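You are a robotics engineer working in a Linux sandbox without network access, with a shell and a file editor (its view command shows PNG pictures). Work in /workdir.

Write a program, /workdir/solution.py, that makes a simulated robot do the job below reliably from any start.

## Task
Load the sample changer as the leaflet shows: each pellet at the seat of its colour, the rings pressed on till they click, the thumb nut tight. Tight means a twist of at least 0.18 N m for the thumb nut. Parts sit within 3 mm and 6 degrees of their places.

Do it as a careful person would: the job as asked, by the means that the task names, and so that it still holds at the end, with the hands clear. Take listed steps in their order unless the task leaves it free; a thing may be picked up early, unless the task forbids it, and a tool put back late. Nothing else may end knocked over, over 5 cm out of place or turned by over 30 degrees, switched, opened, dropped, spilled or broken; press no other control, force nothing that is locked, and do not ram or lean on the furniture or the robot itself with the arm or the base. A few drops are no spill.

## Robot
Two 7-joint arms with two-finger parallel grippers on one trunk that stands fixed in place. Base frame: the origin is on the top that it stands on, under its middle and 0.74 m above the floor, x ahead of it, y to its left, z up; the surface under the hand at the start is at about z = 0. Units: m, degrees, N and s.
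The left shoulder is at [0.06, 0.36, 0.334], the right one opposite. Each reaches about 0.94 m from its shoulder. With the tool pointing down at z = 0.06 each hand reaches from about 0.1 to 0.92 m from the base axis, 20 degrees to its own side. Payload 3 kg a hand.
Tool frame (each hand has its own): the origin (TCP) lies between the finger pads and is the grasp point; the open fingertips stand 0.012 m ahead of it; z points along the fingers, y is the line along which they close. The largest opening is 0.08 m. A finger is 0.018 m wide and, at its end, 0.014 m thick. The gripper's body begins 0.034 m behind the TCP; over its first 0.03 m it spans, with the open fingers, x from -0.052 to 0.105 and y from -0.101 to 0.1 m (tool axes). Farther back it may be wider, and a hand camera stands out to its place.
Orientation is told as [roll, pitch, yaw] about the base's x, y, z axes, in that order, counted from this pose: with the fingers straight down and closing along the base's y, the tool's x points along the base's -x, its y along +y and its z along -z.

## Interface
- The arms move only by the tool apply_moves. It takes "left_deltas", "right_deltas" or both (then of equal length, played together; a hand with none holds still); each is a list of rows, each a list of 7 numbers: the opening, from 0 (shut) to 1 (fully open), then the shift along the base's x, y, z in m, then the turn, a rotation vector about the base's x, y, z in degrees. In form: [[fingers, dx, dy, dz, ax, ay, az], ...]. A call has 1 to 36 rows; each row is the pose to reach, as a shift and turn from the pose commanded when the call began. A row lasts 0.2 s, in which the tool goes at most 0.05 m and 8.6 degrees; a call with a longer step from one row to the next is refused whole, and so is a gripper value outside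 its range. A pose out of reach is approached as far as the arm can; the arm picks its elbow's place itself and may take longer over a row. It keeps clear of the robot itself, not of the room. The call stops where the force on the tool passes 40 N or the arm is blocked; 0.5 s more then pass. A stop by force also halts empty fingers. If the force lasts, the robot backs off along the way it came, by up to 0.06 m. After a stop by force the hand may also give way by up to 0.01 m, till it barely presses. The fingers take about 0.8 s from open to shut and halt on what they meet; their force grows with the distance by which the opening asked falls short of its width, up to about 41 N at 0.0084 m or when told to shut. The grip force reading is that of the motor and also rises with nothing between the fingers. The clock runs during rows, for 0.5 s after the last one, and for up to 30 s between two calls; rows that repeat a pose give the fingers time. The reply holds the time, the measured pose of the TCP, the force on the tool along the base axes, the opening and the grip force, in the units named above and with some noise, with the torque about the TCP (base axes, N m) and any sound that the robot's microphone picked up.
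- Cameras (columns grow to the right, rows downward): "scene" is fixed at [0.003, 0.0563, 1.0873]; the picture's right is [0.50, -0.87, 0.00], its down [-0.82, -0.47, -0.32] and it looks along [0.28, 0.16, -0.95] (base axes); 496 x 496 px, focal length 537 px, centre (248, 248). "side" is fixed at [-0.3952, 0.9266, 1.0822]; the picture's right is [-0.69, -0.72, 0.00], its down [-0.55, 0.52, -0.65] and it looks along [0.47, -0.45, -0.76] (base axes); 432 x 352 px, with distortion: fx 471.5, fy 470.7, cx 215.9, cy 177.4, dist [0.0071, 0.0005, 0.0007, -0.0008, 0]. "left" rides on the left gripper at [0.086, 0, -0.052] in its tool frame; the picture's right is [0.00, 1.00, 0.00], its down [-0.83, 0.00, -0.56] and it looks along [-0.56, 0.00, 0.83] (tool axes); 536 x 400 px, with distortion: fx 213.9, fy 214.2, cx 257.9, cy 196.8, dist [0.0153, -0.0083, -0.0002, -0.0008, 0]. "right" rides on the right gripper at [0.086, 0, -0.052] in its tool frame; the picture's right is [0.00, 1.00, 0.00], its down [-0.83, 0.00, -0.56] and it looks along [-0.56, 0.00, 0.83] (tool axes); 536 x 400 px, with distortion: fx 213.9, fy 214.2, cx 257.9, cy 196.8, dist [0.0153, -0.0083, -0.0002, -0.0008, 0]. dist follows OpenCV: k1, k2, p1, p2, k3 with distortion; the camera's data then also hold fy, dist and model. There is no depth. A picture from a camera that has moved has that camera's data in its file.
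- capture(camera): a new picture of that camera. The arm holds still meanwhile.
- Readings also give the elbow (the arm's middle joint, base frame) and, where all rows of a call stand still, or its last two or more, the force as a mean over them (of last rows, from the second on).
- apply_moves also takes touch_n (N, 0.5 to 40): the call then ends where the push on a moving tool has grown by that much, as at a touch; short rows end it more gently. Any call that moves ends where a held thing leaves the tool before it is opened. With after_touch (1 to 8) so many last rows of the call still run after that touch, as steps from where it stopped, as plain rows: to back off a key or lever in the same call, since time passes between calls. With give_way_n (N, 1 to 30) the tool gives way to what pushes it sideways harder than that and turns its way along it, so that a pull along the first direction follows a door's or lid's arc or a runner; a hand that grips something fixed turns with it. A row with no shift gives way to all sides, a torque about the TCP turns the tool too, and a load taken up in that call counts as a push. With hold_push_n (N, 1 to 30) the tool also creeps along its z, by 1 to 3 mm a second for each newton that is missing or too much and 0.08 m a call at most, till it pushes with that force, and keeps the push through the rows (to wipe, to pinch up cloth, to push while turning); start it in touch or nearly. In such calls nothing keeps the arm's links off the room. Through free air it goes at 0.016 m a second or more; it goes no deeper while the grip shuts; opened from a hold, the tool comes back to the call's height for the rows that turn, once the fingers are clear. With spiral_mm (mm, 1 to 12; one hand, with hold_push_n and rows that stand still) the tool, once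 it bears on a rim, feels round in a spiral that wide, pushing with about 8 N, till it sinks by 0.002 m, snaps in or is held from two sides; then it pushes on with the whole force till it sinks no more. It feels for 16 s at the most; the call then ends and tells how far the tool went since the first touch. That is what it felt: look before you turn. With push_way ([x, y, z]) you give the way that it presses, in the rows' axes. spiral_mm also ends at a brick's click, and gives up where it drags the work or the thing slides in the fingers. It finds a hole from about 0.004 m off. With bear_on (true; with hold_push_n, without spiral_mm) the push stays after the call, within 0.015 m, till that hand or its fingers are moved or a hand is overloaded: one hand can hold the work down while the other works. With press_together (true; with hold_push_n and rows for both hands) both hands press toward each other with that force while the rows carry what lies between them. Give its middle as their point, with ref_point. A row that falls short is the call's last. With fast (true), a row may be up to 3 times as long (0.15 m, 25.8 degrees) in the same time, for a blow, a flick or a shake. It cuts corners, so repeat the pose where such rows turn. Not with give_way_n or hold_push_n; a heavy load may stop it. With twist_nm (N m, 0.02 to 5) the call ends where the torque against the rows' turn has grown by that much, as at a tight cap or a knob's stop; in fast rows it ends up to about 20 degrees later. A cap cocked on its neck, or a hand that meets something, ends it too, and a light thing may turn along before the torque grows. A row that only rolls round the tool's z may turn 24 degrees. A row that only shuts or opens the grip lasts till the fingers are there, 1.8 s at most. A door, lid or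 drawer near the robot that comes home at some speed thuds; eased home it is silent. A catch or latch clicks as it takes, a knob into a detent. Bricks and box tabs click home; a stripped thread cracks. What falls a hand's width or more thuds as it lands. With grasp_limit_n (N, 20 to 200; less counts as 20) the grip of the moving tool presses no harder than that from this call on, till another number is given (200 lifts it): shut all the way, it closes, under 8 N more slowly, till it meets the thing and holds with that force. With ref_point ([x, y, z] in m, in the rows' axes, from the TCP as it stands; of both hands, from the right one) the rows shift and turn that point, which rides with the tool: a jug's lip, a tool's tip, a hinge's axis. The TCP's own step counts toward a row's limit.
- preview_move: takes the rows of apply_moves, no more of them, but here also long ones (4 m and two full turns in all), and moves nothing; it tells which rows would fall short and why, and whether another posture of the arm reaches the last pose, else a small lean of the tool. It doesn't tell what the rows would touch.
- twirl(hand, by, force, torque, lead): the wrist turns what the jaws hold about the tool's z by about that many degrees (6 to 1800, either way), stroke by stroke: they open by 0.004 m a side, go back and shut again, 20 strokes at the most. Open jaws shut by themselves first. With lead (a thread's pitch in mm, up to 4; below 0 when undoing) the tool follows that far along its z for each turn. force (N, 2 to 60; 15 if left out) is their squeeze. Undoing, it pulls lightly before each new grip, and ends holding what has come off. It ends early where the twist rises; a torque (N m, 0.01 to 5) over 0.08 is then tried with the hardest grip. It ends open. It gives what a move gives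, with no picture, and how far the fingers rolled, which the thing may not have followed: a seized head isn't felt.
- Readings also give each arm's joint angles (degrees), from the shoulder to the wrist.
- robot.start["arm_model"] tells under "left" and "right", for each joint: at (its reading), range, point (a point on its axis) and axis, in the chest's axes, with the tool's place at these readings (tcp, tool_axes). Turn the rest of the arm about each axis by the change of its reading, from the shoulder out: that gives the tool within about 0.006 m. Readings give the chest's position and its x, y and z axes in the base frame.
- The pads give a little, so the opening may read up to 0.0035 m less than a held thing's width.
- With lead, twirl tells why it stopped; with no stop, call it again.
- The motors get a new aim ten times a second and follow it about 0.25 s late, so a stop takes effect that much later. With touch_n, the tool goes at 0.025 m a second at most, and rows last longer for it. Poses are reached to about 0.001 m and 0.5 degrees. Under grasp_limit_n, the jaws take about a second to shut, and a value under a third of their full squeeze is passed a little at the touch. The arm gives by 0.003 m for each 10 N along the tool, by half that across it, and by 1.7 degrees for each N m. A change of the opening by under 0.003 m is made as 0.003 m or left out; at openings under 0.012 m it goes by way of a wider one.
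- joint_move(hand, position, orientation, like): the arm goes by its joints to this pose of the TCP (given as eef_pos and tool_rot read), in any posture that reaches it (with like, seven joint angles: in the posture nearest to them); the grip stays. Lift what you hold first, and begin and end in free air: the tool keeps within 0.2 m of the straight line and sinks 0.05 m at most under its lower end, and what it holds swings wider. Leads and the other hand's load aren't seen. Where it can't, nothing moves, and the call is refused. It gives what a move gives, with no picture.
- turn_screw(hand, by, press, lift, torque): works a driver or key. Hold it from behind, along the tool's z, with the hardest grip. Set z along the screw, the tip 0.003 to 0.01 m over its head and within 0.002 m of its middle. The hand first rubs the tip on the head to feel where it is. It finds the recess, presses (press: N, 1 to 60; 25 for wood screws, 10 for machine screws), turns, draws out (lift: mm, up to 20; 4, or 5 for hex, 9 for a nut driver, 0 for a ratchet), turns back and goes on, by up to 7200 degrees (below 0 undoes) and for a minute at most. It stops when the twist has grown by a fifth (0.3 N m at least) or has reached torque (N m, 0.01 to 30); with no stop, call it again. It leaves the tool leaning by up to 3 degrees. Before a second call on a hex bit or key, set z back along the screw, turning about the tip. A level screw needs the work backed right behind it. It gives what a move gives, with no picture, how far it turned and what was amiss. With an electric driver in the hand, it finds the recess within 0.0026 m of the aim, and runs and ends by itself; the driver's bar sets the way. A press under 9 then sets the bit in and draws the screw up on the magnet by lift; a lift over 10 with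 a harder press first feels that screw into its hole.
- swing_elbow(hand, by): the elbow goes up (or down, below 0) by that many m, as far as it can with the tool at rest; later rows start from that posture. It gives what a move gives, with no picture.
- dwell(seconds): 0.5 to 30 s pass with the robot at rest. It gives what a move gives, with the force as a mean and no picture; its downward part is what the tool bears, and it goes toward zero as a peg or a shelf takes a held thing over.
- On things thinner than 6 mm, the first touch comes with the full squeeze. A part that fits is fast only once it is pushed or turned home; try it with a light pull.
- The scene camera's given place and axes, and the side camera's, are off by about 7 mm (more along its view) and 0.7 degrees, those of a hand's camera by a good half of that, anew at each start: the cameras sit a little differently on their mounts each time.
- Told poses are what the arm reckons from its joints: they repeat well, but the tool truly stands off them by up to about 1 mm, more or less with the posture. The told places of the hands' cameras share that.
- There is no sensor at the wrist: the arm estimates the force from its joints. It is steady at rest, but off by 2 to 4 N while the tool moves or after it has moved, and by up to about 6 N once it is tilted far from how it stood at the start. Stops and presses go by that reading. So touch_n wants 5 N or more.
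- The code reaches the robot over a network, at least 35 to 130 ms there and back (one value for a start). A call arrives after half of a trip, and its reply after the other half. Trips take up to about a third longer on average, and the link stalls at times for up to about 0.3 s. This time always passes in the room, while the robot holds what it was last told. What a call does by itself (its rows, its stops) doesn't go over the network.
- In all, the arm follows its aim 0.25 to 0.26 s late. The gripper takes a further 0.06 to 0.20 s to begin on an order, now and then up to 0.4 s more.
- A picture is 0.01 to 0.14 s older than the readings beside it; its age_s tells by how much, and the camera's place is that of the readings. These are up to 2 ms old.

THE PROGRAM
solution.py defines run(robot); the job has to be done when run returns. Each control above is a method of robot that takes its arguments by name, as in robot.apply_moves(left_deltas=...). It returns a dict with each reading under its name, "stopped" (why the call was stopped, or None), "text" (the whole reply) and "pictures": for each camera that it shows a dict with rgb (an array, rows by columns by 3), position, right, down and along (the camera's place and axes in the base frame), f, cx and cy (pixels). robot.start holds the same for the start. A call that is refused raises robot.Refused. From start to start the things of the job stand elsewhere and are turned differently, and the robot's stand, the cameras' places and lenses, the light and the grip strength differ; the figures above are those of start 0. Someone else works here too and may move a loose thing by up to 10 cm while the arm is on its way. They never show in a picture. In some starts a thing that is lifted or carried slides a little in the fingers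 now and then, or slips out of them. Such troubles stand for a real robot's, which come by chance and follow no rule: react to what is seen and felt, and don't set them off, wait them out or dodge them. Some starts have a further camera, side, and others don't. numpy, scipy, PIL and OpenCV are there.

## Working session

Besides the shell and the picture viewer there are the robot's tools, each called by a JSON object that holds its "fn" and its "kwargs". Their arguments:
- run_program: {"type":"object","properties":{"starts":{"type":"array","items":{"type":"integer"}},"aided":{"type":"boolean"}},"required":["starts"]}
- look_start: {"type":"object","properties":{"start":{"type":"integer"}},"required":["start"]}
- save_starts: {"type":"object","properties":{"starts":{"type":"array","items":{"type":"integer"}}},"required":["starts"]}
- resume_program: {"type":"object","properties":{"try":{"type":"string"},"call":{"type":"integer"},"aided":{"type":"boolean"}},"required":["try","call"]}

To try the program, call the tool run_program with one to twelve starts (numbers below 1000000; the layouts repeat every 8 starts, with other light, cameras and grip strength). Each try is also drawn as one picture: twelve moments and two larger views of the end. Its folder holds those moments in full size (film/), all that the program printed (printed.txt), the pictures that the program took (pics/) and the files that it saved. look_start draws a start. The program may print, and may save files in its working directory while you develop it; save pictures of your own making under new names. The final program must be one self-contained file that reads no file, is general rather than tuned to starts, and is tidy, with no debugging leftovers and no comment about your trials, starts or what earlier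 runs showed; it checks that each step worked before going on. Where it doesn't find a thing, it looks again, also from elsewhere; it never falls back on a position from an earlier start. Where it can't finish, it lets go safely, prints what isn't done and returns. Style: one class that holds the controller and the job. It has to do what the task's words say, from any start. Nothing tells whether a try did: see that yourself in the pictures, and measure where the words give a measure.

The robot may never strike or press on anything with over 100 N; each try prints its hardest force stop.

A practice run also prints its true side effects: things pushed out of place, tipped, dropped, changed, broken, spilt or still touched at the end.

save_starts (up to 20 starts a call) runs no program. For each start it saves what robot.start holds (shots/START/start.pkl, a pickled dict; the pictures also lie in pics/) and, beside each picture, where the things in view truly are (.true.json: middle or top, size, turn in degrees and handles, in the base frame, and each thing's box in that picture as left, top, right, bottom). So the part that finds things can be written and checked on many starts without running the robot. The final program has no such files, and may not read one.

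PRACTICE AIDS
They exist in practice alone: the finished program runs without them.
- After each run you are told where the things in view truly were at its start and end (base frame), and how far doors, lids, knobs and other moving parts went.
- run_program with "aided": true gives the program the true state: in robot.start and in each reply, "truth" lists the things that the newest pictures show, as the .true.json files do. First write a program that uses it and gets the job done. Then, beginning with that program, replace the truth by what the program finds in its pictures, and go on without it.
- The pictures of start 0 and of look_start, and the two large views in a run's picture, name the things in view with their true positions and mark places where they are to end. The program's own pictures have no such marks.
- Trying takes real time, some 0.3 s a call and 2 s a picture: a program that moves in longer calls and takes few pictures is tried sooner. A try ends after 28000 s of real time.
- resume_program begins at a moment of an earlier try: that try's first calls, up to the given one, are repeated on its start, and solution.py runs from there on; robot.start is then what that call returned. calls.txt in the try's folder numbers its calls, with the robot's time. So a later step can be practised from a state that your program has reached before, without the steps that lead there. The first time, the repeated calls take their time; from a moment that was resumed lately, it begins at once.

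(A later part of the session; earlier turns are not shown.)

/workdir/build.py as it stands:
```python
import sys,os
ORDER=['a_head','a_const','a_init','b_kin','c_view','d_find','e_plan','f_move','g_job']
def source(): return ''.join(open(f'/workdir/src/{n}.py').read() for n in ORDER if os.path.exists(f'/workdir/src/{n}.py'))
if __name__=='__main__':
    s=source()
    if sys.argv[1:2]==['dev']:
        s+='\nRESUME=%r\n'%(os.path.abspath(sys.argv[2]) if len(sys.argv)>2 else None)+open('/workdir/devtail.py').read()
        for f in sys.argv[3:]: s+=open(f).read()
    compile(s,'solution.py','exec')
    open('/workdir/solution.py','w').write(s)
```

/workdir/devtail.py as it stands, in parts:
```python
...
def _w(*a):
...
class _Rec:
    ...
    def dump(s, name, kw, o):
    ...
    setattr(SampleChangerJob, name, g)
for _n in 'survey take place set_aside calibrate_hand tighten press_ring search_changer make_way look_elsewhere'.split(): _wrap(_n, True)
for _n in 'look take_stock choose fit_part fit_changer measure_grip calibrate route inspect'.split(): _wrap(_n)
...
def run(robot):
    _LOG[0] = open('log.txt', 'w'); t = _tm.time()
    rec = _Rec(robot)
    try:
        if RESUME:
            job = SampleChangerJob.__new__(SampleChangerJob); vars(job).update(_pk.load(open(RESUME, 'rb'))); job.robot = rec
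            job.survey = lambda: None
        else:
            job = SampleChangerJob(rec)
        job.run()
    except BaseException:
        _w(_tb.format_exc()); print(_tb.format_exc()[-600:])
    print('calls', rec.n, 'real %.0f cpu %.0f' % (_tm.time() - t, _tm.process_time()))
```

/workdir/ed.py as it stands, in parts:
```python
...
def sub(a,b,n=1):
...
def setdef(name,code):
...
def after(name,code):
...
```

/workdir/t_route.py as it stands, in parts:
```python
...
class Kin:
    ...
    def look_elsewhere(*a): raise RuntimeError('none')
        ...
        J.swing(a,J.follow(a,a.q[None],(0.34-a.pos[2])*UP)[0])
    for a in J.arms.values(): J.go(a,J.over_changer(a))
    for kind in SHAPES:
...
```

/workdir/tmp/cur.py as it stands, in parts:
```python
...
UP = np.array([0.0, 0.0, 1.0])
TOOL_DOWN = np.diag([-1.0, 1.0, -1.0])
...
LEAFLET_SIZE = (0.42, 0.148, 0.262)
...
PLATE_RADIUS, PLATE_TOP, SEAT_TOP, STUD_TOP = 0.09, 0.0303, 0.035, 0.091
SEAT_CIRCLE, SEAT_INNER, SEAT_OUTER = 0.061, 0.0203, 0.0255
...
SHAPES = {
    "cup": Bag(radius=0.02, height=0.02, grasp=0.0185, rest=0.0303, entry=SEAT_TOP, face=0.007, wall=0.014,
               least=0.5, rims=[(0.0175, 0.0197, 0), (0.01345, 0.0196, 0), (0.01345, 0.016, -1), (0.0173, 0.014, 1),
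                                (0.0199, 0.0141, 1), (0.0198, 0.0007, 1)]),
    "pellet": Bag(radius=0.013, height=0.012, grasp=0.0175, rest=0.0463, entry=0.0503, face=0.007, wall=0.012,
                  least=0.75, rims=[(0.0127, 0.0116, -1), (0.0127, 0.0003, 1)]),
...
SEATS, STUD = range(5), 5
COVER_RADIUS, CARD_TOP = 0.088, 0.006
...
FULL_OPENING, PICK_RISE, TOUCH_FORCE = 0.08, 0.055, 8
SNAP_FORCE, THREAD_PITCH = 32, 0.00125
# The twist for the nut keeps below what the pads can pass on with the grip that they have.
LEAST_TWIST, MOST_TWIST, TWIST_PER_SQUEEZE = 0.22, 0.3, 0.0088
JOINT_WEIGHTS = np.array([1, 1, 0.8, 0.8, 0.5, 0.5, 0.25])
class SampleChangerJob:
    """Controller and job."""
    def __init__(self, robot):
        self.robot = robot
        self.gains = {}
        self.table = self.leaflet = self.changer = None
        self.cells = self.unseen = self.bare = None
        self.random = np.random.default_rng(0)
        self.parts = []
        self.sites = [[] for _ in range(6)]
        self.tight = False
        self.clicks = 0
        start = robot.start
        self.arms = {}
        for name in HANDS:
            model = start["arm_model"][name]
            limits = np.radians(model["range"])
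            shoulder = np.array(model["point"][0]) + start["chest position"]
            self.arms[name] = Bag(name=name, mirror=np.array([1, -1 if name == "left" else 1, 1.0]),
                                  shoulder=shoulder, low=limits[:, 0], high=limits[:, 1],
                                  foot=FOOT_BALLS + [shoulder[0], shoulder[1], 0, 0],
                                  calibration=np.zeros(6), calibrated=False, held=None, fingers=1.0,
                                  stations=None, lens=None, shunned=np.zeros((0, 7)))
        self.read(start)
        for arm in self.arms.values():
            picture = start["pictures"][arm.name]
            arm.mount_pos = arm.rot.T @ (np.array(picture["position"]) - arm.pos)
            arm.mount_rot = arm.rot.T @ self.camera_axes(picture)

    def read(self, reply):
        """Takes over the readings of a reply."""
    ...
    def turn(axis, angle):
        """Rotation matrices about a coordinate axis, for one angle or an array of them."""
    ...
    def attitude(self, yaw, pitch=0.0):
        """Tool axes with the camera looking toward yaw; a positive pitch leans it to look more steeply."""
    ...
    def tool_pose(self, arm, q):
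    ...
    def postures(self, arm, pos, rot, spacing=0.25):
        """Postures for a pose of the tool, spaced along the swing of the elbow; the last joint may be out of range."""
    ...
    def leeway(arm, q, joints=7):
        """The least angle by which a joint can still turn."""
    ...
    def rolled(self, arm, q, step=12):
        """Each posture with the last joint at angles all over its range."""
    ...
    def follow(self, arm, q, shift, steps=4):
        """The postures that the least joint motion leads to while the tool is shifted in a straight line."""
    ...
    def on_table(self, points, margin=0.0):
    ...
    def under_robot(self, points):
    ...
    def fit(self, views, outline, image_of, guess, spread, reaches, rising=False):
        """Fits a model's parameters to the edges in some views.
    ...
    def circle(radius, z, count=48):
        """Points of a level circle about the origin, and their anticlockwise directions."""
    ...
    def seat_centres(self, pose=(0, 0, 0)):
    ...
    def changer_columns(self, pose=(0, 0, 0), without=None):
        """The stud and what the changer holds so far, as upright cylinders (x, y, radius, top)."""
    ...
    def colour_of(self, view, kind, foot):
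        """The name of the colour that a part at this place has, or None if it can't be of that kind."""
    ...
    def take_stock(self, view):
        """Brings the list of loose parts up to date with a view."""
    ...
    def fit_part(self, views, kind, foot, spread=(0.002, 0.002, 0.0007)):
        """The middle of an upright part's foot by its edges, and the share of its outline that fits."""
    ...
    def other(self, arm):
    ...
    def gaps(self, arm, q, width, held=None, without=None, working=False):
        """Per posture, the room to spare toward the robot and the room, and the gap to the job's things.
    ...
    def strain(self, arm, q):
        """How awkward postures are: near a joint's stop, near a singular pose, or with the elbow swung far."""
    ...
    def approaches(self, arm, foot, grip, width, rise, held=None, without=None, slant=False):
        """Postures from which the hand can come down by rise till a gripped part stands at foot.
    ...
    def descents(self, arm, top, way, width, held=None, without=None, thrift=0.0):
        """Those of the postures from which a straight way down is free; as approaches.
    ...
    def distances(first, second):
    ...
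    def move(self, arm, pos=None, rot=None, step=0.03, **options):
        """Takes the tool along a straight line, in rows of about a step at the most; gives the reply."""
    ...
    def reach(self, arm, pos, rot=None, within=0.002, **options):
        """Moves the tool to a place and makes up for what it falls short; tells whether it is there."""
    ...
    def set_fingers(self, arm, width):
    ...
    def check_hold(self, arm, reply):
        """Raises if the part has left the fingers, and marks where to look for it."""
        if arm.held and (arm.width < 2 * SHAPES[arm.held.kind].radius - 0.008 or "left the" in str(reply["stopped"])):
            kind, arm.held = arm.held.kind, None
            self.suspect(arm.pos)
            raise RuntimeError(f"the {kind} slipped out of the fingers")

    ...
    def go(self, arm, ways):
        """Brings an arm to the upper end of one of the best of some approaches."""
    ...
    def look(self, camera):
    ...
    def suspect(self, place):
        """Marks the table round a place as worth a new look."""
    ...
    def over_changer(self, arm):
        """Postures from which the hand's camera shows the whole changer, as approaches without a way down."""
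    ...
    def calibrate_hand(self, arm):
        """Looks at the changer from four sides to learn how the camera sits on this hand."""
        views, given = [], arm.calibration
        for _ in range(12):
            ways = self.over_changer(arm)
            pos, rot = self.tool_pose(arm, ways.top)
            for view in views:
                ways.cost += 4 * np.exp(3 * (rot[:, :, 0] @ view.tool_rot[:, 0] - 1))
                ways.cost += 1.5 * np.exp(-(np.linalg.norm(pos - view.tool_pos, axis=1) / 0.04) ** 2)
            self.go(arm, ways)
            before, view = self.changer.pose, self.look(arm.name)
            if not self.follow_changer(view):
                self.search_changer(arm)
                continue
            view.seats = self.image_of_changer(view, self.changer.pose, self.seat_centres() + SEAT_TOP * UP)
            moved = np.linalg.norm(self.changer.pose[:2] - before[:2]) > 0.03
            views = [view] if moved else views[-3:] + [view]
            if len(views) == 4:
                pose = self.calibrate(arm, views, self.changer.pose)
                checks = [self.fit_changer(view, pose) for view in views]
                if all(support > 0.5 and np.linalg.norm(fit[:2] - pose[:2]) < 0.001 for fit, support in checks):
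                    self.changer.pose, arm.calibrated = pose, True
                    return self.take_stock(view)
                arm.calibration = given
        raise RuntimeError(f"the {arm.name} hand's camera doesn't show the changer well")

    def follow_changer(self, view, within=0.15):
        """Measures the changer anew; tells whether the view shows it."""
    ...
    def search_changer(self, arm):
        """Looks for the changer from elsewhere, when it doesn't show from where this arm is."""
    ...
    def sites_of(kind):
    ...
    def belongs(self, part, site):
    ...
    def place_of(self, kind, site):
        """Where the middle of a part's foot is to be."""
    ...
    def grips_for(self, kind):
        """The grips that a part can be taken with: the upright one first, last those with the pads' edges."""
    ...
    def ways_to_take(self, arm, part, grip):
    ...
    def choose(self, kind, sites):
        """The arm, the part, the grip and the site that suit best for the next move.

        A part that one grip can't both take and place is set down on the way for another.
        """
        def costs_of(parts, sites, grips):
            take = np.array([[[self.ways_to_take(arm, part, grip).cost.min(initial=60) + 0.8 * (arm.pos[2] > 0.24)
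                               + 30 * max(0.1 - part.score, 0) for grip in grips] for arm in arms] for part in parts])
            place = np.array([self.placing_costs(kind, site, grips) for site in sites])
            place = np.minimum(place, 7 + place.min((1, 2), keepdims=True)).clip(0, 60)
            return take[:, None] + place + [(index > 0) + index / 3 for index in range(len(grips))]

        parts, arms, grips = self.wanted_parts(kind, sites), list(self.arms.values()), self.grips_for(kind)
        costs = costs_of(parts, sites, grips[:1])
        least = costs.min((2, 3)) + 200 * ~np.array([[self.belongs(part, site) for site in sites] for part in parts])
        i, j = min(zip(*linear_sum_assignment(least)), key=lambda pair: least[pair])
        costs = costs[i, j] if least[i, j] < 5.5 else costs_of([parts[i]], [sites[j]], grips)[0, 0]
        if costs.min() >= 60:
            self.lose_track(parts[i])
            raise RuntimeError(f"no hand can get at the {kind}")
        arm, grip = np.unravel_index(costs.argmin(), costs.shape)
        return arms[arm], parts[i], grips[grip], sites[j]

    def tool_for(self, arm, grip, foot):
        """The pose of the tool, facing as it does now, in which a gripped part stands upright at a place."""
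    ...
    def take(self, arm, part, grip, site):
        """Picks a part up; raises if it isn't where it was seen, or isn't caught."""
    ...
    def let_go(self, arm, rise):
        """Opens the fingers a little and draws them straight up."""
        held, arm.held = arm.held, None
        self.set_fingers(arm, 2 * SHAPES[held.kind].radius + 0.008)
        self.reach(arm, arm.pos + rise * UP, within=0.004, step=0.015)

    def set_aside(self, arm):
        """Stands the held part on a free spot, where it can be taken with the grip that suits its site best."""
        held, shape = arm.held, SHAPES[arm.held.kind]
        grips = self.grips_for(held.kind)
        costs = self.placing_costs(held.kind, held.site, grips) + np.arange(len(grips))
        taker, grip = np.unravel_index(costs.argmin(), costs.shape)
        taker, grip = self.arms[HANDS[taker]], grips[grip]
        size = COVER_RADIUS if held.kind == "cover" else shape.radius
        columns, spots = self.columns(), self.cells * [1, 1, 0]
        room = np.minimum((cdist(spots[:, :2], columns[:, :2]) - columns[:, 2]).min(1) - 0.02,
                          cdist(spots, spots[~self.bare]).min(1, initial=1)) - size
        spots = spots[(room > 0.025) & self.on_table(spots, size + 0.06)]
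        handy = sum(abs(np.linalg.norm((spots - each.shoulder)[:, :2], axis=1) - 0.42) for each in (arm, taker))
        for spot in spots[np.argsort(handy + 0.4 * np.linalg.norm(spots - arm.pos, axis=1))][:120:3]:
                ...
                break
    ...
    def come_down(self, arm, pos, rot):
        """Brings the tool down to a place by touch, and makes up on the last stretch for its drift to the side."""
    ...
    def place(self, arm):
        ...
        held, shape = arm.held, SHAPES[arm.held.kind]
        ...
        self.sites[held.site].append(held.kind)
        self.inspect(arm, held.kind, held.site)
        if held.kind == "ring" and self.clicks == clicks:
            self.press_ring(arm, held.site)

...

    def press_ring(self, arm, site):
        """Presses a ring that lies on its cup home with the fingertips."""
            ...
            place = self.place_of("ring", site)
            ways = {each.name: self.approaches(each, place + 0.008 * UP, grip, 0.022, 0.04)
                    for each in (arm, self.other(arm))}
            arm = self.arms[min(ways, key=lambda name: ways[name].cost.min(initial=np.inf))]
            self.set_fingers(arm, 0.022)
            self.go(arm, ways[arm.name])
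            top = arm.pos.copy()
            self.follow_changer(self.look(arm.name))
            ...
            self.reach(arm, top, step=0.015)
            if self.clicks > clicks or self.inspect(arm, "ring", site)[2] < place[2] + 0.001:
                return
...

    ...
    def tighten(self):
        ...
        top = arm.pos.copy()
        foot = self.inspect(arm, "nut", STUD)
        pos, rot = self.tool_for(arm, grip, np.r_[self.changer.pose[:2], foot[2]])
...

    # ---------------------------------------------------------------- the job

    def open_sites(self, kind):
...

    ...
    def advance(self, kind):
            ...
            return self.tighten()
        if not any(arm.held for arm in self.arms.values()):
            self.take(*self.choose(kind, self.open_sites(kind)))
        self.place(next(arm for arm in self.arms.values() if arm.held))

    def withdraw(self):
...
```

```bash
cd /workdir && export OMP_NUM_THREADS=1 && cat > e9.py <<'E'
from ed import *
setdef('over_changer','''
    def viewpoints(self, arm, place, earlier=()):
        """Postures from which the hand's camera shows a place and its surroundings, as approaches with no way down.

        Those cost more that are like some earlier views.
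        """
        offsets = np.vstack([np.zeros(3), self.circle(0.04, 0, 5)[0], self.circle(0.08, 0.02, 7)[0]])
        centre = np.r_[place[:2], 0]
        spots = np.vstack([centre + offsets + z * UP for z in (0.145, 0.19)])
        q = np.vstack([self.rolled(arm, self.postures(arm, spot, TOOL_DOWN, 0.6), 25) for spot in spots])
        ways = self.descents(arm, q, np.zeros(3), FULL_OPENING, arm.held)
        if len(ways.top):
            pos, rot = self.tool_pose(arm, ways.top)
            ahead, aside = np.einsum("nj,njk->kn", centre - pos, rot)[:2] * [[-1], [1]]
            ways.cost += (np.hypot(ahead + 0.015, 0.7 * aside) / 0.05) ** 2
            ways.cost += 5 * (self.gaps(arm, ways.top, FULL_OPENING, arm.held, working=True)[1] < 0.025)
            for view in earlier:
                ways.cost += 4 * np.exp(3 * (rot[:, :, 0] @ view.tool_rot[:, 0] - 1))
                ways.cost += 1.5 * np.exp(-(np.linalg.norm(pos - view.tool_pos, axis=1) / 0.04) ** 2)
        return ways

    def cheapest(self, options):
        """Of the approaches that each arm has, by its name, the arm and the approaches that suit best."""
        def cost(arm):
            ways = options[arm.name]
            return (ways.cost + 0.5 * self.distances(ways.top, arm.q[None])[:, 0]).min(initial=np.inf)

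        arm = min(self.arms.values(), key=cost)
        return arm, options[arm.name]

    def look_at(self, place, earlier=()):
        """Takes a hand's camera close to a place, on another side than in some earlier views; gives the view."""
        arm, ways = self.cheapest({name: self.viewpoints(arm, place, earlier) for name, arm in self.arms.items()})
        if not len(ways.cost):
            self.suspect(place)
            return self.look_elsewhere()
        self.set_fingers(arm, FULL_OPENING)
        self.go(arm, ways)
        return self.look(arm.name)
''')
sub('''            ways = self.over_changer(arm)
            pos, rot = self.tool_pose(arm, ways.top)
            for view in views:
                ways.cost += 4 * np.exp(3 * (rot[:, :, 0] @ view.tool_rot[:, 0] - 1))
                ways.cost += 1.5 * np.exp(-(np.linalg.norm(pos - view.tool_pos, axis=1) / 0.04) ** 2)
            self.go(arm, ways)
''','''            self.go(arm, self.viewpoints(arm, self.changer.pose, views))
''')
setdef('inspect','''
    def shows(self, view, kind, site):
        """Where a view shows the foot of a part that is in its place, or None."""
        place = self.place_of(kind, site)
        rises = np.arange(0, 0.0101 if kind == "nut" else 0.0041, 0.002)
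        foot, support = max((self.fit_part([view], kind, place + rise * UP, (0.0005, 0.0005, 0.002))
                             for rise in rises), key=lambda fit: fit[1])
        right = kind != "pellet" or self.colour_of(view, kind, foot) == self.changer.colours[site]
        return foot if support > 0.35 and right and np.linalg.norm((foot - place)[:2]) < 0.0025 else None

    def inspect(self, view, kind, site):
        """Where the foot of a part that was put in place shows; raises if further views don't show it either."""
        views = [view]
        while True:
            self.follow_changer(views[-1])
            foot = self.shows(views[-1], kind, site)
            if foot is not None:
                return foot
            if len(views) == 3:
                break
            views.append(self.look_at(self.changer.pose, views))
        self.sites[site].remove(kind)
        self.miss(kind, self.changer.colours[site], self.place_of(kind, site))
        raise RuntimeError(f"the {kind} doesn't show in its place")
''')
sub('self.inspect(arm, held.kind, held.site)','self.inspect(self.look(arm.name), held.kind, held.site)')
sub('self.inspect(arm, "ring", site)','self.inspect(self.look(arm.name), "ring", site)')
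sub('self.inspect(arm, "nut", STUD)','self.inspect(self.look(arm.name), "nut", STUD)',2)
sub('''            ways = {each.name: self.approaches(each, place + 0.008 * UP, grip, 0.022, 0.04)
                    for each in (arm, self.other(arm))}
            arm = self.arms[min(ways, key=lambda name: ways[name].cost.min(initial=np.inf))]
            self.set_fingers(arm, 0.022)
            self.go(arm, ways[arm.name])
''','''            arm, ways = self.cheapest({name: self.approaches(arm, place + 0.008 * UP, grip, 0.022, 0.04)
                                       for name, arm in self.arms.items()})
            self.set_fingers(arm, 0.022)
            self.go(arm, ways)
''')
sub('def press_ring(self, arm, site):','def press_ring(self, site):')
sub('self.press_ring(arm, held.site)','self.press_ring(held.site)')
after('suspect','''
    def miss(self, kind, colour, place):
        """Notes that a part has gone astray near a place."""
        self.missing.append(Bag(kind=kind, colour=colour, place=place.copy()))
        self.suspect(place)
''')
sub('''            kind, arm.held = arm.held.kind, None
            self.suspect(arm.pos)
            raise RuntimeError(f"the {kind} slipped out of the fingers")''','''            held, arm.held = arm.held, None
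            self.miss(held.kind, held.colour, arm.pos)
            raise RuntimeError(f"the {held.kind} slipped out of the fingers")''')
sub('''        self.parts = []
        self.sites''','''        self.parts, self.missing = [], []
        self.hemmed, self.slid = None, np.zeros(3)
        self.sites''')
sub('''    # ---------------------------------------------------------------- the job
''','''    # ---------------------------------------------------------------- making room

    def taking_cost(self, part, grips):
        return min(self.ways_to_take(arm, part, grip).cost.min(initial=60)
                   for arm in self.arms.values() for grip in grips)

    def ways_to_slide(self, shift):
        """The arm and its approaches to the stud with which the changer can be slid by a shift, or None."""
        centre = np.r_[self.changer.pose[:2], 0]
        way = centre + np.outer(np.linspace(0.3, 1, 4), shift)
        columns = self.loose_columns()
        local = (way - self.leaflet.foot) @ self.leaflet.axes
        if ((cdist(way[:, :2], columns[:, :2]) < columns[:, 2] + PLATE_RADIUS + 0.006).any()
                or ((local[:, 0] > -0.12) & (abs(local[:, 1]) < LEAFLET_SIZE[0] / 2 + 0.12)).any()
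                or self.under_robot(way[-1] + self.circle(PLATE_RADIUS + 0.01, 0)[0]).any()
                or not self.on_table(way[-1], PLATE_RADIUS)):
            return None
        options = {}
        for name, arm in self.arms.items():
            ways = self.approaches(arm, centre, STUD_GRIP, STUD_OPENING, PICK_RISE)
            if len(ways.top):
                end = self.follow(arm, ways.bottom, shift)
                spare = self.gaps(arm, end, STUD_OPENING, working=True)[0]
                ways.cost += np.where((spare > 0.005) & (self.leeway(arm, end) > 0.06), self.strain(arm, end), 99)
            options[name] = ways
        arm, ways = self.cheapest(options)
        good = ways.cost < 20
        return (arm, Bag(top=ways.top[good], bottom=ways.bottom[good], cost=ways.cost[good])) if good.any() else None

    def make_room(self, part):
        """Slides the changer away from a part that it hems in, if that helps; tells whether it did."""
        home, grips = self.changer.pose, self.grips_for(part.kind)
        away = np.r_[home[:2] - part.foot[:2], 0]
        if np.linalg.norm(away) > 0.24 or self.slid.any():
            return False
        best, least = None, self.taking_cost(part, grips) - 2
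        for length in (0.045, 0.075, 0.105):
            for angle in np.radians([0, -25, 25, -50, 50, -75, 75]):
                shift = self.turn("z", angle) @ away * length / np.linalg.norm(away)
                if 30 * length < least and self.ways_to_slide(shift):
                    self.changer.pose = home + np.r_[shift, 0]
                    cost = self.taking_cost(part, grips) + 30 * length
                    self.changer.pose = home
                    if cost < least - 0.5:
                        best, least = shift, cost
        if best is not None:
            self.hemmed = part
            self.slide_changer(best)
        return best is not None

    def slide_changer(self, shift):
        """Takes the changer by its stud and slides it along the table."""
        plan = self.ways_to_slide(shift)
        if plan is None:
            raise RuntimeError("the changer has no room to slide")
        arm, ways = plan
        self.set_fingers(arm, STUD_OPENING)
        self.go(arm, ways)
        view, planned = self.look(arm.name), self.changer.pose
        self.take_stock(view)
        if not self.follow_changer(view):
            self.search_changer(arm)
        if np.linalg.norm((self.changer.pose - planned)[:2]) > 0.01 or not self.ways_to_slide(shift):
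            raise RuntimeError("things aren't where they were seen")
        pos, rot = self.tool_for(arm, STUD_GRIP, np.r_[self.changer.pose[:2], 0])
        if self.come_down(arm, pos, rot):
            self.set_fingers(arm, 0)
            start = arm.pos.copy()
            if arm.width > 0.004:
                self.move(arm, start + shift, step=0.004, touch_n=SLIDE_FORCE)
            self.set_fingers(arm, STUD_OPENING)
            gone = (arm.pos - start) * [1, 1, 0]
            self.slid, self.changer.pose = self.slid + gone, self.changer.pose + np.r_[gone, 0]
        self.reach(arm, arm.pos + PICK_RISE * UP, within=0.004, step=0.015)
        if not self.follow_changer(self.look(arm.name)):
            self.search_changer(arm)

    def slide_back(self):
        """Returns the changer to where it stood, as far as there is room."""
        for share in (1, 0.8, 0.6):
            if self.ways_to_slide(-share * self.slid):
                self.slide_changer(-share * self.slid)
                if share == 1 and np.linalg.norm(self.slid) > 0.015:
                    raise RuntimeError("the changer isn't back in its place")
                break
        self.slid = np.zeros(3)

    # ---------------------------------------------------------------- the job
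''')
setdef('columns','''
    def loose_columns(self, without=None):
        """The loose parts as upright cylinders (x, y, radius, top)."""
        columns = []
        for part in self.parts:
            if part is not without:
                shape, (x, y, z) = SHAPES[part.kind], part.foot
                columns.append([x, y, shape.radius + min(part.error, 0.004), z + shape.height])
                if part.kind == "cover":
                    columns.append([x, y, COVER_RADIUS, z + 0.004])
        return np.reshape(columns, (-1, 4))

    def columns(self, without=None):
        """All that stands on the table, but for the leaflet, as upright cylinders."""
        if self.changer is None:
            return self.loose_columns(without)
        pose = self.changer.pose
        top = SHAPES["cover"].rest + 0.004 if "cover" in self.sites[STUD] else PLATE_TOP
        seats = [[x, y, SEAT_OUTER, SEAT_TOP] for x, y, _ in self.seat_centres(pose)]
        return np.vstack([self.loose_columns(without), [*pose[:2], PLATE_RADIUS, top], seats,
                          self.changer_columns(pose, without)])
''')
sub('''SNAP_FORCE, THREAD_PITCH = 32, 0.00125
''','''SNAP_FORCE, THREAD_PITCH = 32, 0.00125
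STUD_GRIP, STUD_OPENING, SLIDE_FORCE = np.array([0, 0, -0.074, 0]), 0.026, 30
''')
sub('''        costs = costs[i, j] if least[i, j] < 5.5 else costs_of([parts[i]], [sites[j]], grips)[0, 0]
''','''        costs = costs[i, j] if least[i, j] < 5.5 else costs_of([parts[i]], [sites[j]], grips)[0, 0]
        if costs.min() > 9 and self.make_room(parts[i]):
            return self.choose(kind, sites)
''')
sub('''        columns, spots = self.columns(), self.cells * [1, 1, 0]
''','''        home = np.r_[self.changer.pose[:2] - self.slid[:2], PLATE_RADIUS, 0]
        columns, spots = np.vstack([self.columns(), home]), self.cells * [1, 1, 0]
''')
sub('''        if not any(arm.held for arm in self.arms.values()):
            self.take(''','''        if not any(arm.held for arm in self.arms.values()):
            if self.slid.any() and not any(part is self.hemmed for part in self.parts):
                return self.slide_back()
            self.take(''')
E
python e9.py
sed -i 's/J.over_changer(a)/J.viewpoints(a,J.changer.pose)/' t_route.py
python - <<'E'
s=open('/workdir/devtail.py').read()
s=s.replace("make_way look_elsewhere'","make_way look_elsewhere look_at make_room slide_changer slide_back recover rescue review'")
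s=s.replace("job = SampleChangerJob.__new__(SampleChangerJob); vars(job).update","job = SampleChangerJob.__new__(SampleChangerJob); job.missing = []; job.hemmed = None; job.slid = np.zeros(3); vars(job).update")
s=s.replace("        job.run()\n","        globals().get('mischief', SampleChangerJob.run)(job)\n")
open('/workdir/devtail.py','w').write(s)
E
python build.py dev runs/021_start110/state463.pkl; grep -n "^463\|^ *463" runs/021_start110/calls.txt | head -3
```

```text
463:463 688.5 s capture
```

{"fn": "resume_program", "kwargs": {"try": "021_start110", "call": 463}}

```text
start 110: the program ran to its end; ended at 688 s after 0 calls; force stops 0; side effects: none; picture: runs/023_start110/film.png
truly, at the start (base frame, m): sample changer middle [0.296, 0.249, 0.046], turned -131.0 degrees; sample cup middle [0.464, 0.345, 0.01], turned -169.0 degrees; blue pellet middle [0.533, 0.243, 0.012], turned -135.0 degrees; sample cup middle [0.388, 0.384, 0.01], turned -155.0 degrees; red pellet middle [0.647, 0.37, 0.012], turned -135.0 degrees; sample cup middle [0.315, 0.51, 0.01], turned -135.0 degrees; green pellet middle [0.487, 0.208, 0.012], turned -135.0 degrees; sample cup middle [0.409, 0.556, 0.01], turned -150.0 degrees; yellow pellet middle [0.613, 0.324, 0.012], turned -135.0 degrees; sample cup middle [0.503, 0.668, 0.01], turned -112.0 degrees; purple pellet middle [0.567, 0.289, 0.012], turned -135.0 degrees; white spacer middle [0.214, 0.13, 0.017], turned -130.0 degrees; dust cover middle [0.238, -0.098, 0.009], turned -111.0 degrees; snap ring middle [0.182, 0.334, 0.008], turned 119.0 degrees; snap ring middle [0.113, 0.196, 0.008], turned 161.0 degrees; snap ring middle [0.123, 0.099, 0.008], turned 165.0 degrees
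truly, at the end (base frame, m): sample changer middle [0.296, 0.249, 0.046], turned -131.0 degrees; sample cup middle [0.319, 0.306, 0.04], turned -35.0 degrees; blue pellet middle [0.249, 0.288, 0.052], turned -98.0 degrees; sample cup middle [0.309, 0.19, 0.04], turned 167.0 degrees; red pellet middle [0.243, 0.217, 0.052], turned -17.0 degrees; sample cup middle [0.243, 0.217, 0.04], turned 93.0 degrees; green pellet middle [0.31, 0.189, 0.052], turned -123.0 degrees; sample cup middle [0.356, 0.244, 0.04], turned 172.0 degrees; yellow pellet middle [0.356, 0.244, 0.052], turned -104.0 degrees; sample cup middle [0.249, 0.289, 0.04], turned -9.0 degrees; purple pellet middle [0.319, 0.307, 0.052], turned 46.0 degrees; white spacer middle [0.214, 0.13, 0.017], turned -130.0 degrees; dust cover middle [0.238, -0.098, 0.009], turned -111.0 degrees; snap ring middle [0.182, 0.334, 0.008], turned 119.0 degrees; snap ring middle [0.243, 0.217, 0.052], turned 127.0 degrees; snap ring middle [0.319, 0.306, 0.052], turned 149.0 degrees
d), lambda: self.tight if kind == "nut" else not self.open_sites(kind),
                         ~~~~~~~~~~~~^^^^^^
  File "solution.py", line 1877, in advance
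    self.take(*self.choose(kind, self.open_sites(kind)))
               ~~~~~~~~~~~^^^^^^^^^^^^^^^^^^^^^^^^^^^^^
  File "solution.py", line 1980, in _saving
    _pk.dump({k: v for k, v in vars(self).items() if k != 'robot'}, open('state%d.pkl' % self.robot.n, 'wb'))
    ~~~~~~~~^^^^^^^^^^^^^^^^^^^^^^^^^^^^^^^^^^^^^^^^^^^^^^^^^^^^^^^^^^^^^^^^^^^^^^^^^^^^^^^^^^^^^^^^^^^^^^^^^
AttributeError: Can't get local object 'run.<locals>.<lambda>'

calls 0 real 0 cpu 1
```

```bash
cd /workdir && sed -i "s/if k != 'robot'}/if k not in ('robot', 'survey')}/" devtail.py && python build.py dev runs/021_start110/state463.pkl
```

```text
(no output)
```

{"fn": "resume_program", "kwargs": {"try": "021_start110", "call": 463}}

```text
start 110: the program ran to its end; ended at 1166 s after 172 calls; force stops 0; side effects: none; picture: runs/024_start110/film.png
truly, at the start (base frame, m): sample changer middle [0.296, 0.249, 0.046], turned -131.0 degrees; sample cup middle [0.464, 0.345, 0.01], turned -169.0 degrees; blue pellet middle [0.533, 0.243, 0.012], turned -135.0 degrees; sample cup middle [0.388, 0.384, 0.01], turned -155.0 degrees; red pellet middle [0.647, 0.37, 0.012], turned -135.0 degrees; sample cup middle [0.315, 0.51, 0.01], turned -135.0 degrees; green pellet middle [0.487, 0.208, 0.012], turned -135.0 degrees; sample cup middle [0.409, 0.556, 0.01], turned -150.0 degrees; yellow pellet middle [0.613, 0.324, 0.012], turned -135.0 degrees; sample cup middle [0.503, 0.668, 0.01], turned -112.0 degrees; purple pellet middle [0.567, 0.289, 0.012], turned -135.0 degrees; white spacer middle [0.214, 0.13, 0.017], turned -130.0 degrees; dust cover middle [0.238, -0.098, 0.009], turned -111.0 degrees; snap ring middle [0.182, 0.334, 0.008], turned 119.0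 degrees; snap ring middle [0.113, 0.196, 0.008], turned 161.0 degrees; snap ring middle [0.123, 0.099, 0.008], turned 165.0 degrees
truly, at the end (base frame, m): sample changer middle [0.302, 0.246, 0.046], turned -128.0 degrees; sample cup middle [0.323, 0.303, 0.04], turned -32.0 degrees; blue pellet middle [0.255, 0.283, 0.052], turned -96.0 degrees; sample cup middle [0.318, 0.187, 0.04], turned 170.0 degrees; red pellet middle [0.252, 0.211, 0.052], turned -14.0 degrees; sample cup middle [0.252, 0.211, 0.04], turned 97.0 degrees; green pellet middle [0.318, 0.187, 0.052], turned -120.0 degrees; sample cup middle [0.362, 0.244, 0.04], turned 176.0 degrees; yellow pellet middle [0.362, 0.244, 0.052], turned -101.0 degrees; sample cup middle [0.254, 0.283, 0.04], turned -6.0 degrees; purple pellet middle [0.323, 0.304, 0.052], turned 49.0 degrees; white spacer middle [0.302, 0.246, 0.047], turned -134.0 degrees; dust cover middle [0.302, 0.246, 0.073], turned -96.0 degrees; snap ring middle [0.254, 0.283, 0.052], turned -168.0 degrees; snap ring middle [0.252, 0.211, 0.052], turned 130.0 degrees; snap ring middle [0.323, 0.303, 0.052], turned 152.0 degrees
Setback: the cover slipped out of the fingers.
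The sample changer is loaded and the thumb nut is tight.
calls 172 real 532 cpu 66
```

```bash
cd /workdir && L=runs/024_start110/log.txt; grep -v "= fit_\|= take_stock\|joint " $L | cut -c1-215 | head -48; n=$(grep -n "slipped out" $L | cut -d: -f1|head -1); sed -n "$((n-5)),$((n))p" $L | cut -c1-200; sed -n "$((n+1)),$((n+40))p" $L | grep -m1 "= choose" | cut -c1-160
```

```text
state 0
> make_room ({kind=ring colour=black foot=[0.1819 0.3356 0.    ] score=0.2726 missed=0 error=0.002927})
> slide_changer ([ 0.0596 -0.0455  0.    ])
   #1 t719 r12.8 apply r n1 g0.32 d[0. 0. 0.]  -> [ 358.5 -156.7  401.4] [ 0.  -0.1 81.9] F[ 0.3 -0.3 -1.9] w0.0258  
> make_way (right, arr(2, 7))
   #8 t731 r1.0 apply r n1 g0.32 d[  0.3   0.7 -27. ] {'touch_n': 8} -> [296.2 249.4 101.7] [ 0.1  0.1 67.4] F[ 0.1  0.7 -1.4] w0.0258  
   #9 t734 r1.3 apply r n10 g0.32 d[ -0.4  -0.  -27.8] {'touch_n': 8} -> [296.1 249.8  73.9] [ 0.1  0.1 67.4] F[ 0.6  0.1 -1.1] w0.0258  
   #10 t735 r0.9 apply r n1 g0.00 d[0. 0. 0.]  -> [295.7 249.8  73.9] [-0.2 -0.3 67.4] F[ 0.3  0.5 -2.1] w0.0078  
   #11 t739 r7.5 apply r n19 g0.00 d[ 59.6 -45.5   0. ] {'touch_n': 30} -> [349.3 207.5  74.7] [ 0.  -0.2 67.5] F[-10.7   8.3  -1.6] w0.0078  
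   #12 t740 r1.4 apply r n1 g0.32 d[0. 0. 0.]  -> [349.2 207.5  74.5] [ 0.  -0.2 67.5] F[ 0.8  0.2 -1.7] w0.0256  
   #13 t742 r0.7 apply r n4 g0.32 d[ 0.  0. 55.]  -> [355.1 204.  128.9] [ 0.  -0.2 67. ] F[ 1.1  0.3 -1.7] w0.0256  
   #14 t742 r0.4 apply r n1 g0.32 d[-5.9  3.5  0.6]  -> [349.6 206.9 129.8] [ 0.  -0.2 67. ] F[ 0.5  0.  -2.9] w0.0256  
 = make_room  -> True cpu43.2
state 16
> make_room ({kind=ring colour=black foot=[0.1825 0.3333 0.    ] score=0.2728 missed=0 error=0.002596})
 = make_room  -> False cpu0.0
 = choose (ring, (1)) -> (right, {kind=ring colour=black foot=[0.1825 0.3333 0.    ] score=0.2728 missed=0 error=0.002596}, [-0.0047  0.     -0.0181  0.5236], 1) cpu4.0
 = choose (ring, (1)) -> (right, {kind=ring colour=black foot=[0.1825 0.3333 0.    ] score=0.2728 missed=0 error=0.002596}, [-0.0047  0.     -0.0181  0.5236], 1) cpu50.7
> take (right, {kind=ring colour=black foot=[0.1825 0.3333 0.    ] score=0.2728 missed=0 error=0.002596}, [-0.0047  0.     -0.0181  0.5236], 1)
   #17 t749 r2.2 apply r n1 g0.70 d[0. 0. 0.]  -> [349.3 207.9 129.9] [ 0.  -0.2 67. ] F[ 1.8  0.5 -0.9] w0.0557  
> make_way (right, arr(2, 7))
   #22 t756 r1.0 apply r n1 g0.70 d[-14.7   3.5 -24. ] {'touch_n': 8} -> [199.4 331.4  41.1] [ -0.1 -30.  169.9] F[ 0.9  0.6 -1.8] w0.0557  
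   #23 t759 r1.3 apply r n10 g0.70 d[-13.3   2.3 -23.8] {'touch_n': 8} -> [186.5 333.   17.9] [ -0.1 -30.  169.9] F[ 2.1 -0.6 -1.9] w0.0557  
   #26 t762 r1.4 apply r n1 g0.00 d[0. 0. 0.]  -> [186.5 333.   17.6] [ -0.1 -29.9 169.9] F[ 1.7 -0.4 -2.3] w0.0412  
   #27 t763 r1.3 apply r n4 g0.00 d[26.9 -4.3 47.5]  -> [213.2 328.8  65. ] [  0.  -29.9 169.9] F[ 0.7 -0.1 -3.4] w0.0412  
> place (right)
 = measure_grip (view31, {kind=ring colour=black grip=[-0.0047 -0.     -0.0182  0.5236] site=1 tries=1}) -> ([-0.0047  0.0001 -0.0182  0.5229], 0.8056) cpu0.1
   #32 t769 r2.5 apply r n1 g0.00 d[  0.4   0.1 -23.5] {'touch_n': 8} -> [303.3 248.7  82.9] [  -0.2  -30.1 -120.1] F[ 0.7  0.3 -0.7] w0.0412  
   #33 t770 r1.3 apply r n4 g0.00 d[  0.2  -0.1 -11.6] {'touch_n': 8} -> [303.9 248.6  71.1] [  -0.2  -30.1 -120.1] F[ 0.4  1.  -2.4] w0.0412  
   #34 t773 r3.7 apply r n12 g0.00 d[  0.    0.  -13.5] {'touch_n': 8} -> [304.1 248.9  63.1] [  -0.2  -30.1 -120.1] F[-1.7  2.2 -0.5] w0.0412 STOP stopped in row 11 (right hand): the force on the tool changed by as
   #35 t777 r5.1 apply r n14 g0.00 d[  0.   0. -20.] {'touch_n': 32} -> [304.3 250.   58.5] [  -0.2  -30.  -120.1] F[0.6 2.  0. ] w0.0407 STOP stopped in row 13 (right hand): the force on the tool changed by as much
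   #36 t777 r1.3 apply r n1 g0.00 d[0. 0. 2.]  -> [304.3 249.6  59.9] [  -0.3  -29.7 -120. ] F[ 0.7  4.4 -4.1] w0.0407  
   #37 t779 r1.5 apply r n1 g0.62 d[0. 0. 0.]  -> [304.4 249.7  60.3] [  -0.3  -29.7 -120. ] F[ 0.8  0.7 -0.4] w0.0507  
   #38 t780 r0.7 apply r n4 g0.62 d[ 0.  0. 47.]  -> [304.  248.6 107.2] [  -0.1  -30.4 -120.2] F[ 0.9  1.  -2.7] w0.0507  
 = inspect (view40, ring) -> [0.3013 0.2442 0.0437] cpu0.0
> slide_back ()
> slide_changer ([-0.0535  0.0423 -0.    ])
   #41 t783 r0.9 apply r n1 g0.32 d[0. 0. 0.]  -> [303.7 248.6 106.9] [  -0.1  -30.4 -120.1] F[ 0.9  0.9 -2.9] w0.0256  
   #46 t792 r1.1 apply r n1 g0.32 d[ -0.6   0.6 -26.9] {'touch_n': 8} -> [348.9 208.3 102.2] [-0.1  0.2 61.1] F[ 1.5  0.3 -1.7] w0.0256  
   #47 t794 r1.3 apply r n10 g0.32 d[  0.4  -0.7 -28.1] {'touch_n': 8} -> [349.4 207.1  74. ] [-0.1  0.2 61.1] F[ 1.5 -0.8 -1.5] w0.0256  
   #48 t796 r1.1 apply r n1 g0.00 d[0. 0. 0.]  -> [349.1 207.   73.9] [-0.2 -0.1 61.2] F[ 0.6  0.9 -1.5] w0.0078  
   #49 t800 r6.2 apply r n18 g0.00 d[-53.5  42.3   0. ] {'touch_n': 30} -> [301.8 245.6  73.7] [-0.5  0.1 60.8] F[ 8.5 -7.6 -1.6] w0.0078  
   #50 t801 r1.4 apply r n1 g0.32 d[0. 0. 0.]  -> [301.8 245.7  73.7] [-0.4  0.1 60.9] F[-0.2  0.7 -2.3] w0.0258  
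   #51 t803 r0.7 apply r n4 g0.32 d[ 0.  0. 55.]  -> [295.6 248.9 128.9] [-0.4  0.1 60.8] F[ 1.8  0.  -1.1] w0.0258  
   #52 t803 r0.4 apply r n1 g0.32 d[ 6.2 -3.2 -0.2]  -> [302.2 245.6 128.6] [-0.4  0.1 60.9] F[-0.6 -0.2 -1.7] w0.0258  
state 54
 = choose (spacer, (5)) -> (right, {kind=spacer colour=grey foot=[0.2141 0.1301 0.    ] score=0.3766 missed=0 error=0.001521}, [ 0.     0.    -0.032  0.   ], 5) cpu0.3
> take (right, {kind=spacer colour=grey foot=[0.2141 0.1301 0.    ] score=0.3766 missed=0 error=0.001521}, [ 0.     0.    -0.032  0.   ], 5)
 = fit_part ((view86), cover) -> ([ 0.243  -0.1034  0.0002], 0.07624) cpu0.0
   #87 t850 r0.9 apply r n1 g0.00 d[0. 0. 0.]  -> [237.5 -98.   18.1] [ 0.1  0.1 42.2] F[ 1.   0.9 -2.7] w0.0314  
   #88 t851 r1.4 apply r n4 g0.00 d[-0.  -0.1 55. ]  -> [237.2 -98.4  72.8] [ 0.1  0.1 42.2] F[-0.1  0.5 -3.5] w0.0314  
> place (right)
   #89 t853 r1.5 joint r dq[-1  0  0  1  0  0  0]  -> [281.5  25.2  98. ] [ 0.4  0.3 45.8] F[ 1.9  0.7 -1.5] w0.0000 STOP stopped (right hand): the held thing left the tool; the commanded pose is now 
! place the cover slipped out of the fingers
 = choose (cover, (5)) -> (right, {kind=cover colour=grey foot=[0.2796 0.0214 0.    ] score=0.3222 missed=0 error=0.002992}, [ 0.     0.    -0.018  0.   ], 5) c
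```

```bash
cd /workdir && sed -i 's/np.array(\[0, 0, -0.074, 0\]), 0.026, 30/np.array([0, 0, -0.074, 0]), 0.03, 30/' src/a_const.py && grep -n "^state\|= choose" runs/019_start104/log.txt | cut -c1-60 | paste - - | awk '{print $2,$5,$6}' | tr '\n' ';'; cat > mis.py <<'E'

def _drop(J, kind, gi, pitch, z, where, rng):
    """takes a part of a kind and lets it fall"""
    grip = J.grips_for(kind)[gi]
    opts = [(J.ways_to_take(a, p, grip).cost.min(initial=60), i, n) for i, p in enumerate(J.parts) if p.kind == kind for n, a in J.arms.items()]
    _, i, n = min(opts); arm, part = J.arms[n], J.parts[i]
    site = [s for s in J.sites_of(kind) if J.belongs(part, s)][0]
    J.take(arm, part, grip, site)
    if where is None:
        cols = np.vstack([J.columns()] + [[[*m[:2], .03, 0]] for m in _DROPPED]); sp = J.cells * [1, 1, 0]
        room = np.minimum((cdist(sp[:, :2], cols[:, :2]) - cols[:, 2]).min(1), cdist(sp, sp[~J.bare]).min(1))
        sp = sp[(room > .065) & J.on_table(sp, .17)]
        sp = sp[np.argsort(abs(np.linalg.norm((sp - arm.shoulder)[:, :2], axis=1) - .42) + .3 * np.linalg.norm(sp - arm.pos, axis=1))][:90:3]
    else:
        sp = [np.r_[where(J)[:2], 0]]
    for spot in sp:
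        tools = [J.attitude(y, np.radians(pitch)) for y in np.radians(np.arange(0, 360, 20))]
        q = np.vstack([J.postures(arm, spot + (z + .04) * UP - (t @ TOOL_DOWN @ grip[:3]) * [1, 1, 0], t, .4) for t in tools])
        ways = J.descents(arm, q, -.04 * UP, .06, arm.held)
        if ways.cost.min(initial=9) < 5: break
    J.go(arm, ways); top = arm.pos.copy()
    J.move(arm, arm.pos - .04 * UP, step=.005, touch_n=6)
    held, arm.held = arm.held, None
    J.set_fingers(arm, .07); J.reach(arm, top + .02 * UP)
    _DROPPED.append(spot)
    return held, spot
_DROPPED = []
def _seat(i, dx=0, dy=0): return lambda J: J.place_of('cup', i) + [dx, dy, 0]
def _mid(dx=0, dy=0): return lambda J: J.place_of('nut', 5) + [dx, dy, 0]
def _cases(J, plan):
    rng = np.random.default_rng(1)
    for p in plan:
        try:
            held, spot = _drop(J, *p, rng)
            views, ns = [], []
            for k in range(3):
                views.append(J.look_at(spot, views)); ns.append(J.robot.n)
            J.follow_changer(views[-1])
            _pk.dump({k: v for k, v in vars(J).items() if k not in ('robot', 'survey')}, open('state%d.pkl' % ns[0], 'wb'))
            _w('case', held.kind, held.colour, *ns, *np.round(spot[:2], 3))
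        except (RuntimeError, ValueError) as e:
            print(p[:4], e)
            for a in J.arms.values():
                if a.held: J.set_aside(a)
E
cat > m1.py <<'E'
def mischief(J):
    _cases(J, [('cup', 10, 110, .085, None), ('cup', 4, 60, .032, None), ('ring', 10, 110, .085, None), ('ring', 4, 60, .032, None),
               ('pellet', 4, 60, .03, None), ('spacer', 2, 50, .035, None), ('nut', 10, 110, .085, None),
               ('cup', 0, 0, .075, _seat(0, .012, 0)), ('pellet', 0, 10, .11, _mid(0, .012)), ('ring', 0, 0, .1, _seat(3, 0, .02)),
               ('cup', 0, 25, .16, _mid(.0, -.015)), ('ring', 0, 0, .09, _mid(-.088, 0))])
E
python build.py dev $(ls -tr runs/019_start104/state*.pkl | head -1) mis.py m1.py; ls -tr runs/019_start104/state*.pkl | head -1
```

```text
65 choose (cup,;93 choose (cup,;120 choose (cup,;143 choose (cup,;170 choose (cup,;196 choose (pellet,;225 choose (pellet,;253 choose (pellet,;280 choose (pellet,;301 choose (pellet,;332 choose (ring,;356 choose (ring,;385 choose (ring,;413 choose (ring,;446 choose (ring,;474 choose (spacer,;500 choose (cover,;523 choose (nut,;552 choose (nut,;runs/019_start104/state65.pkl
```

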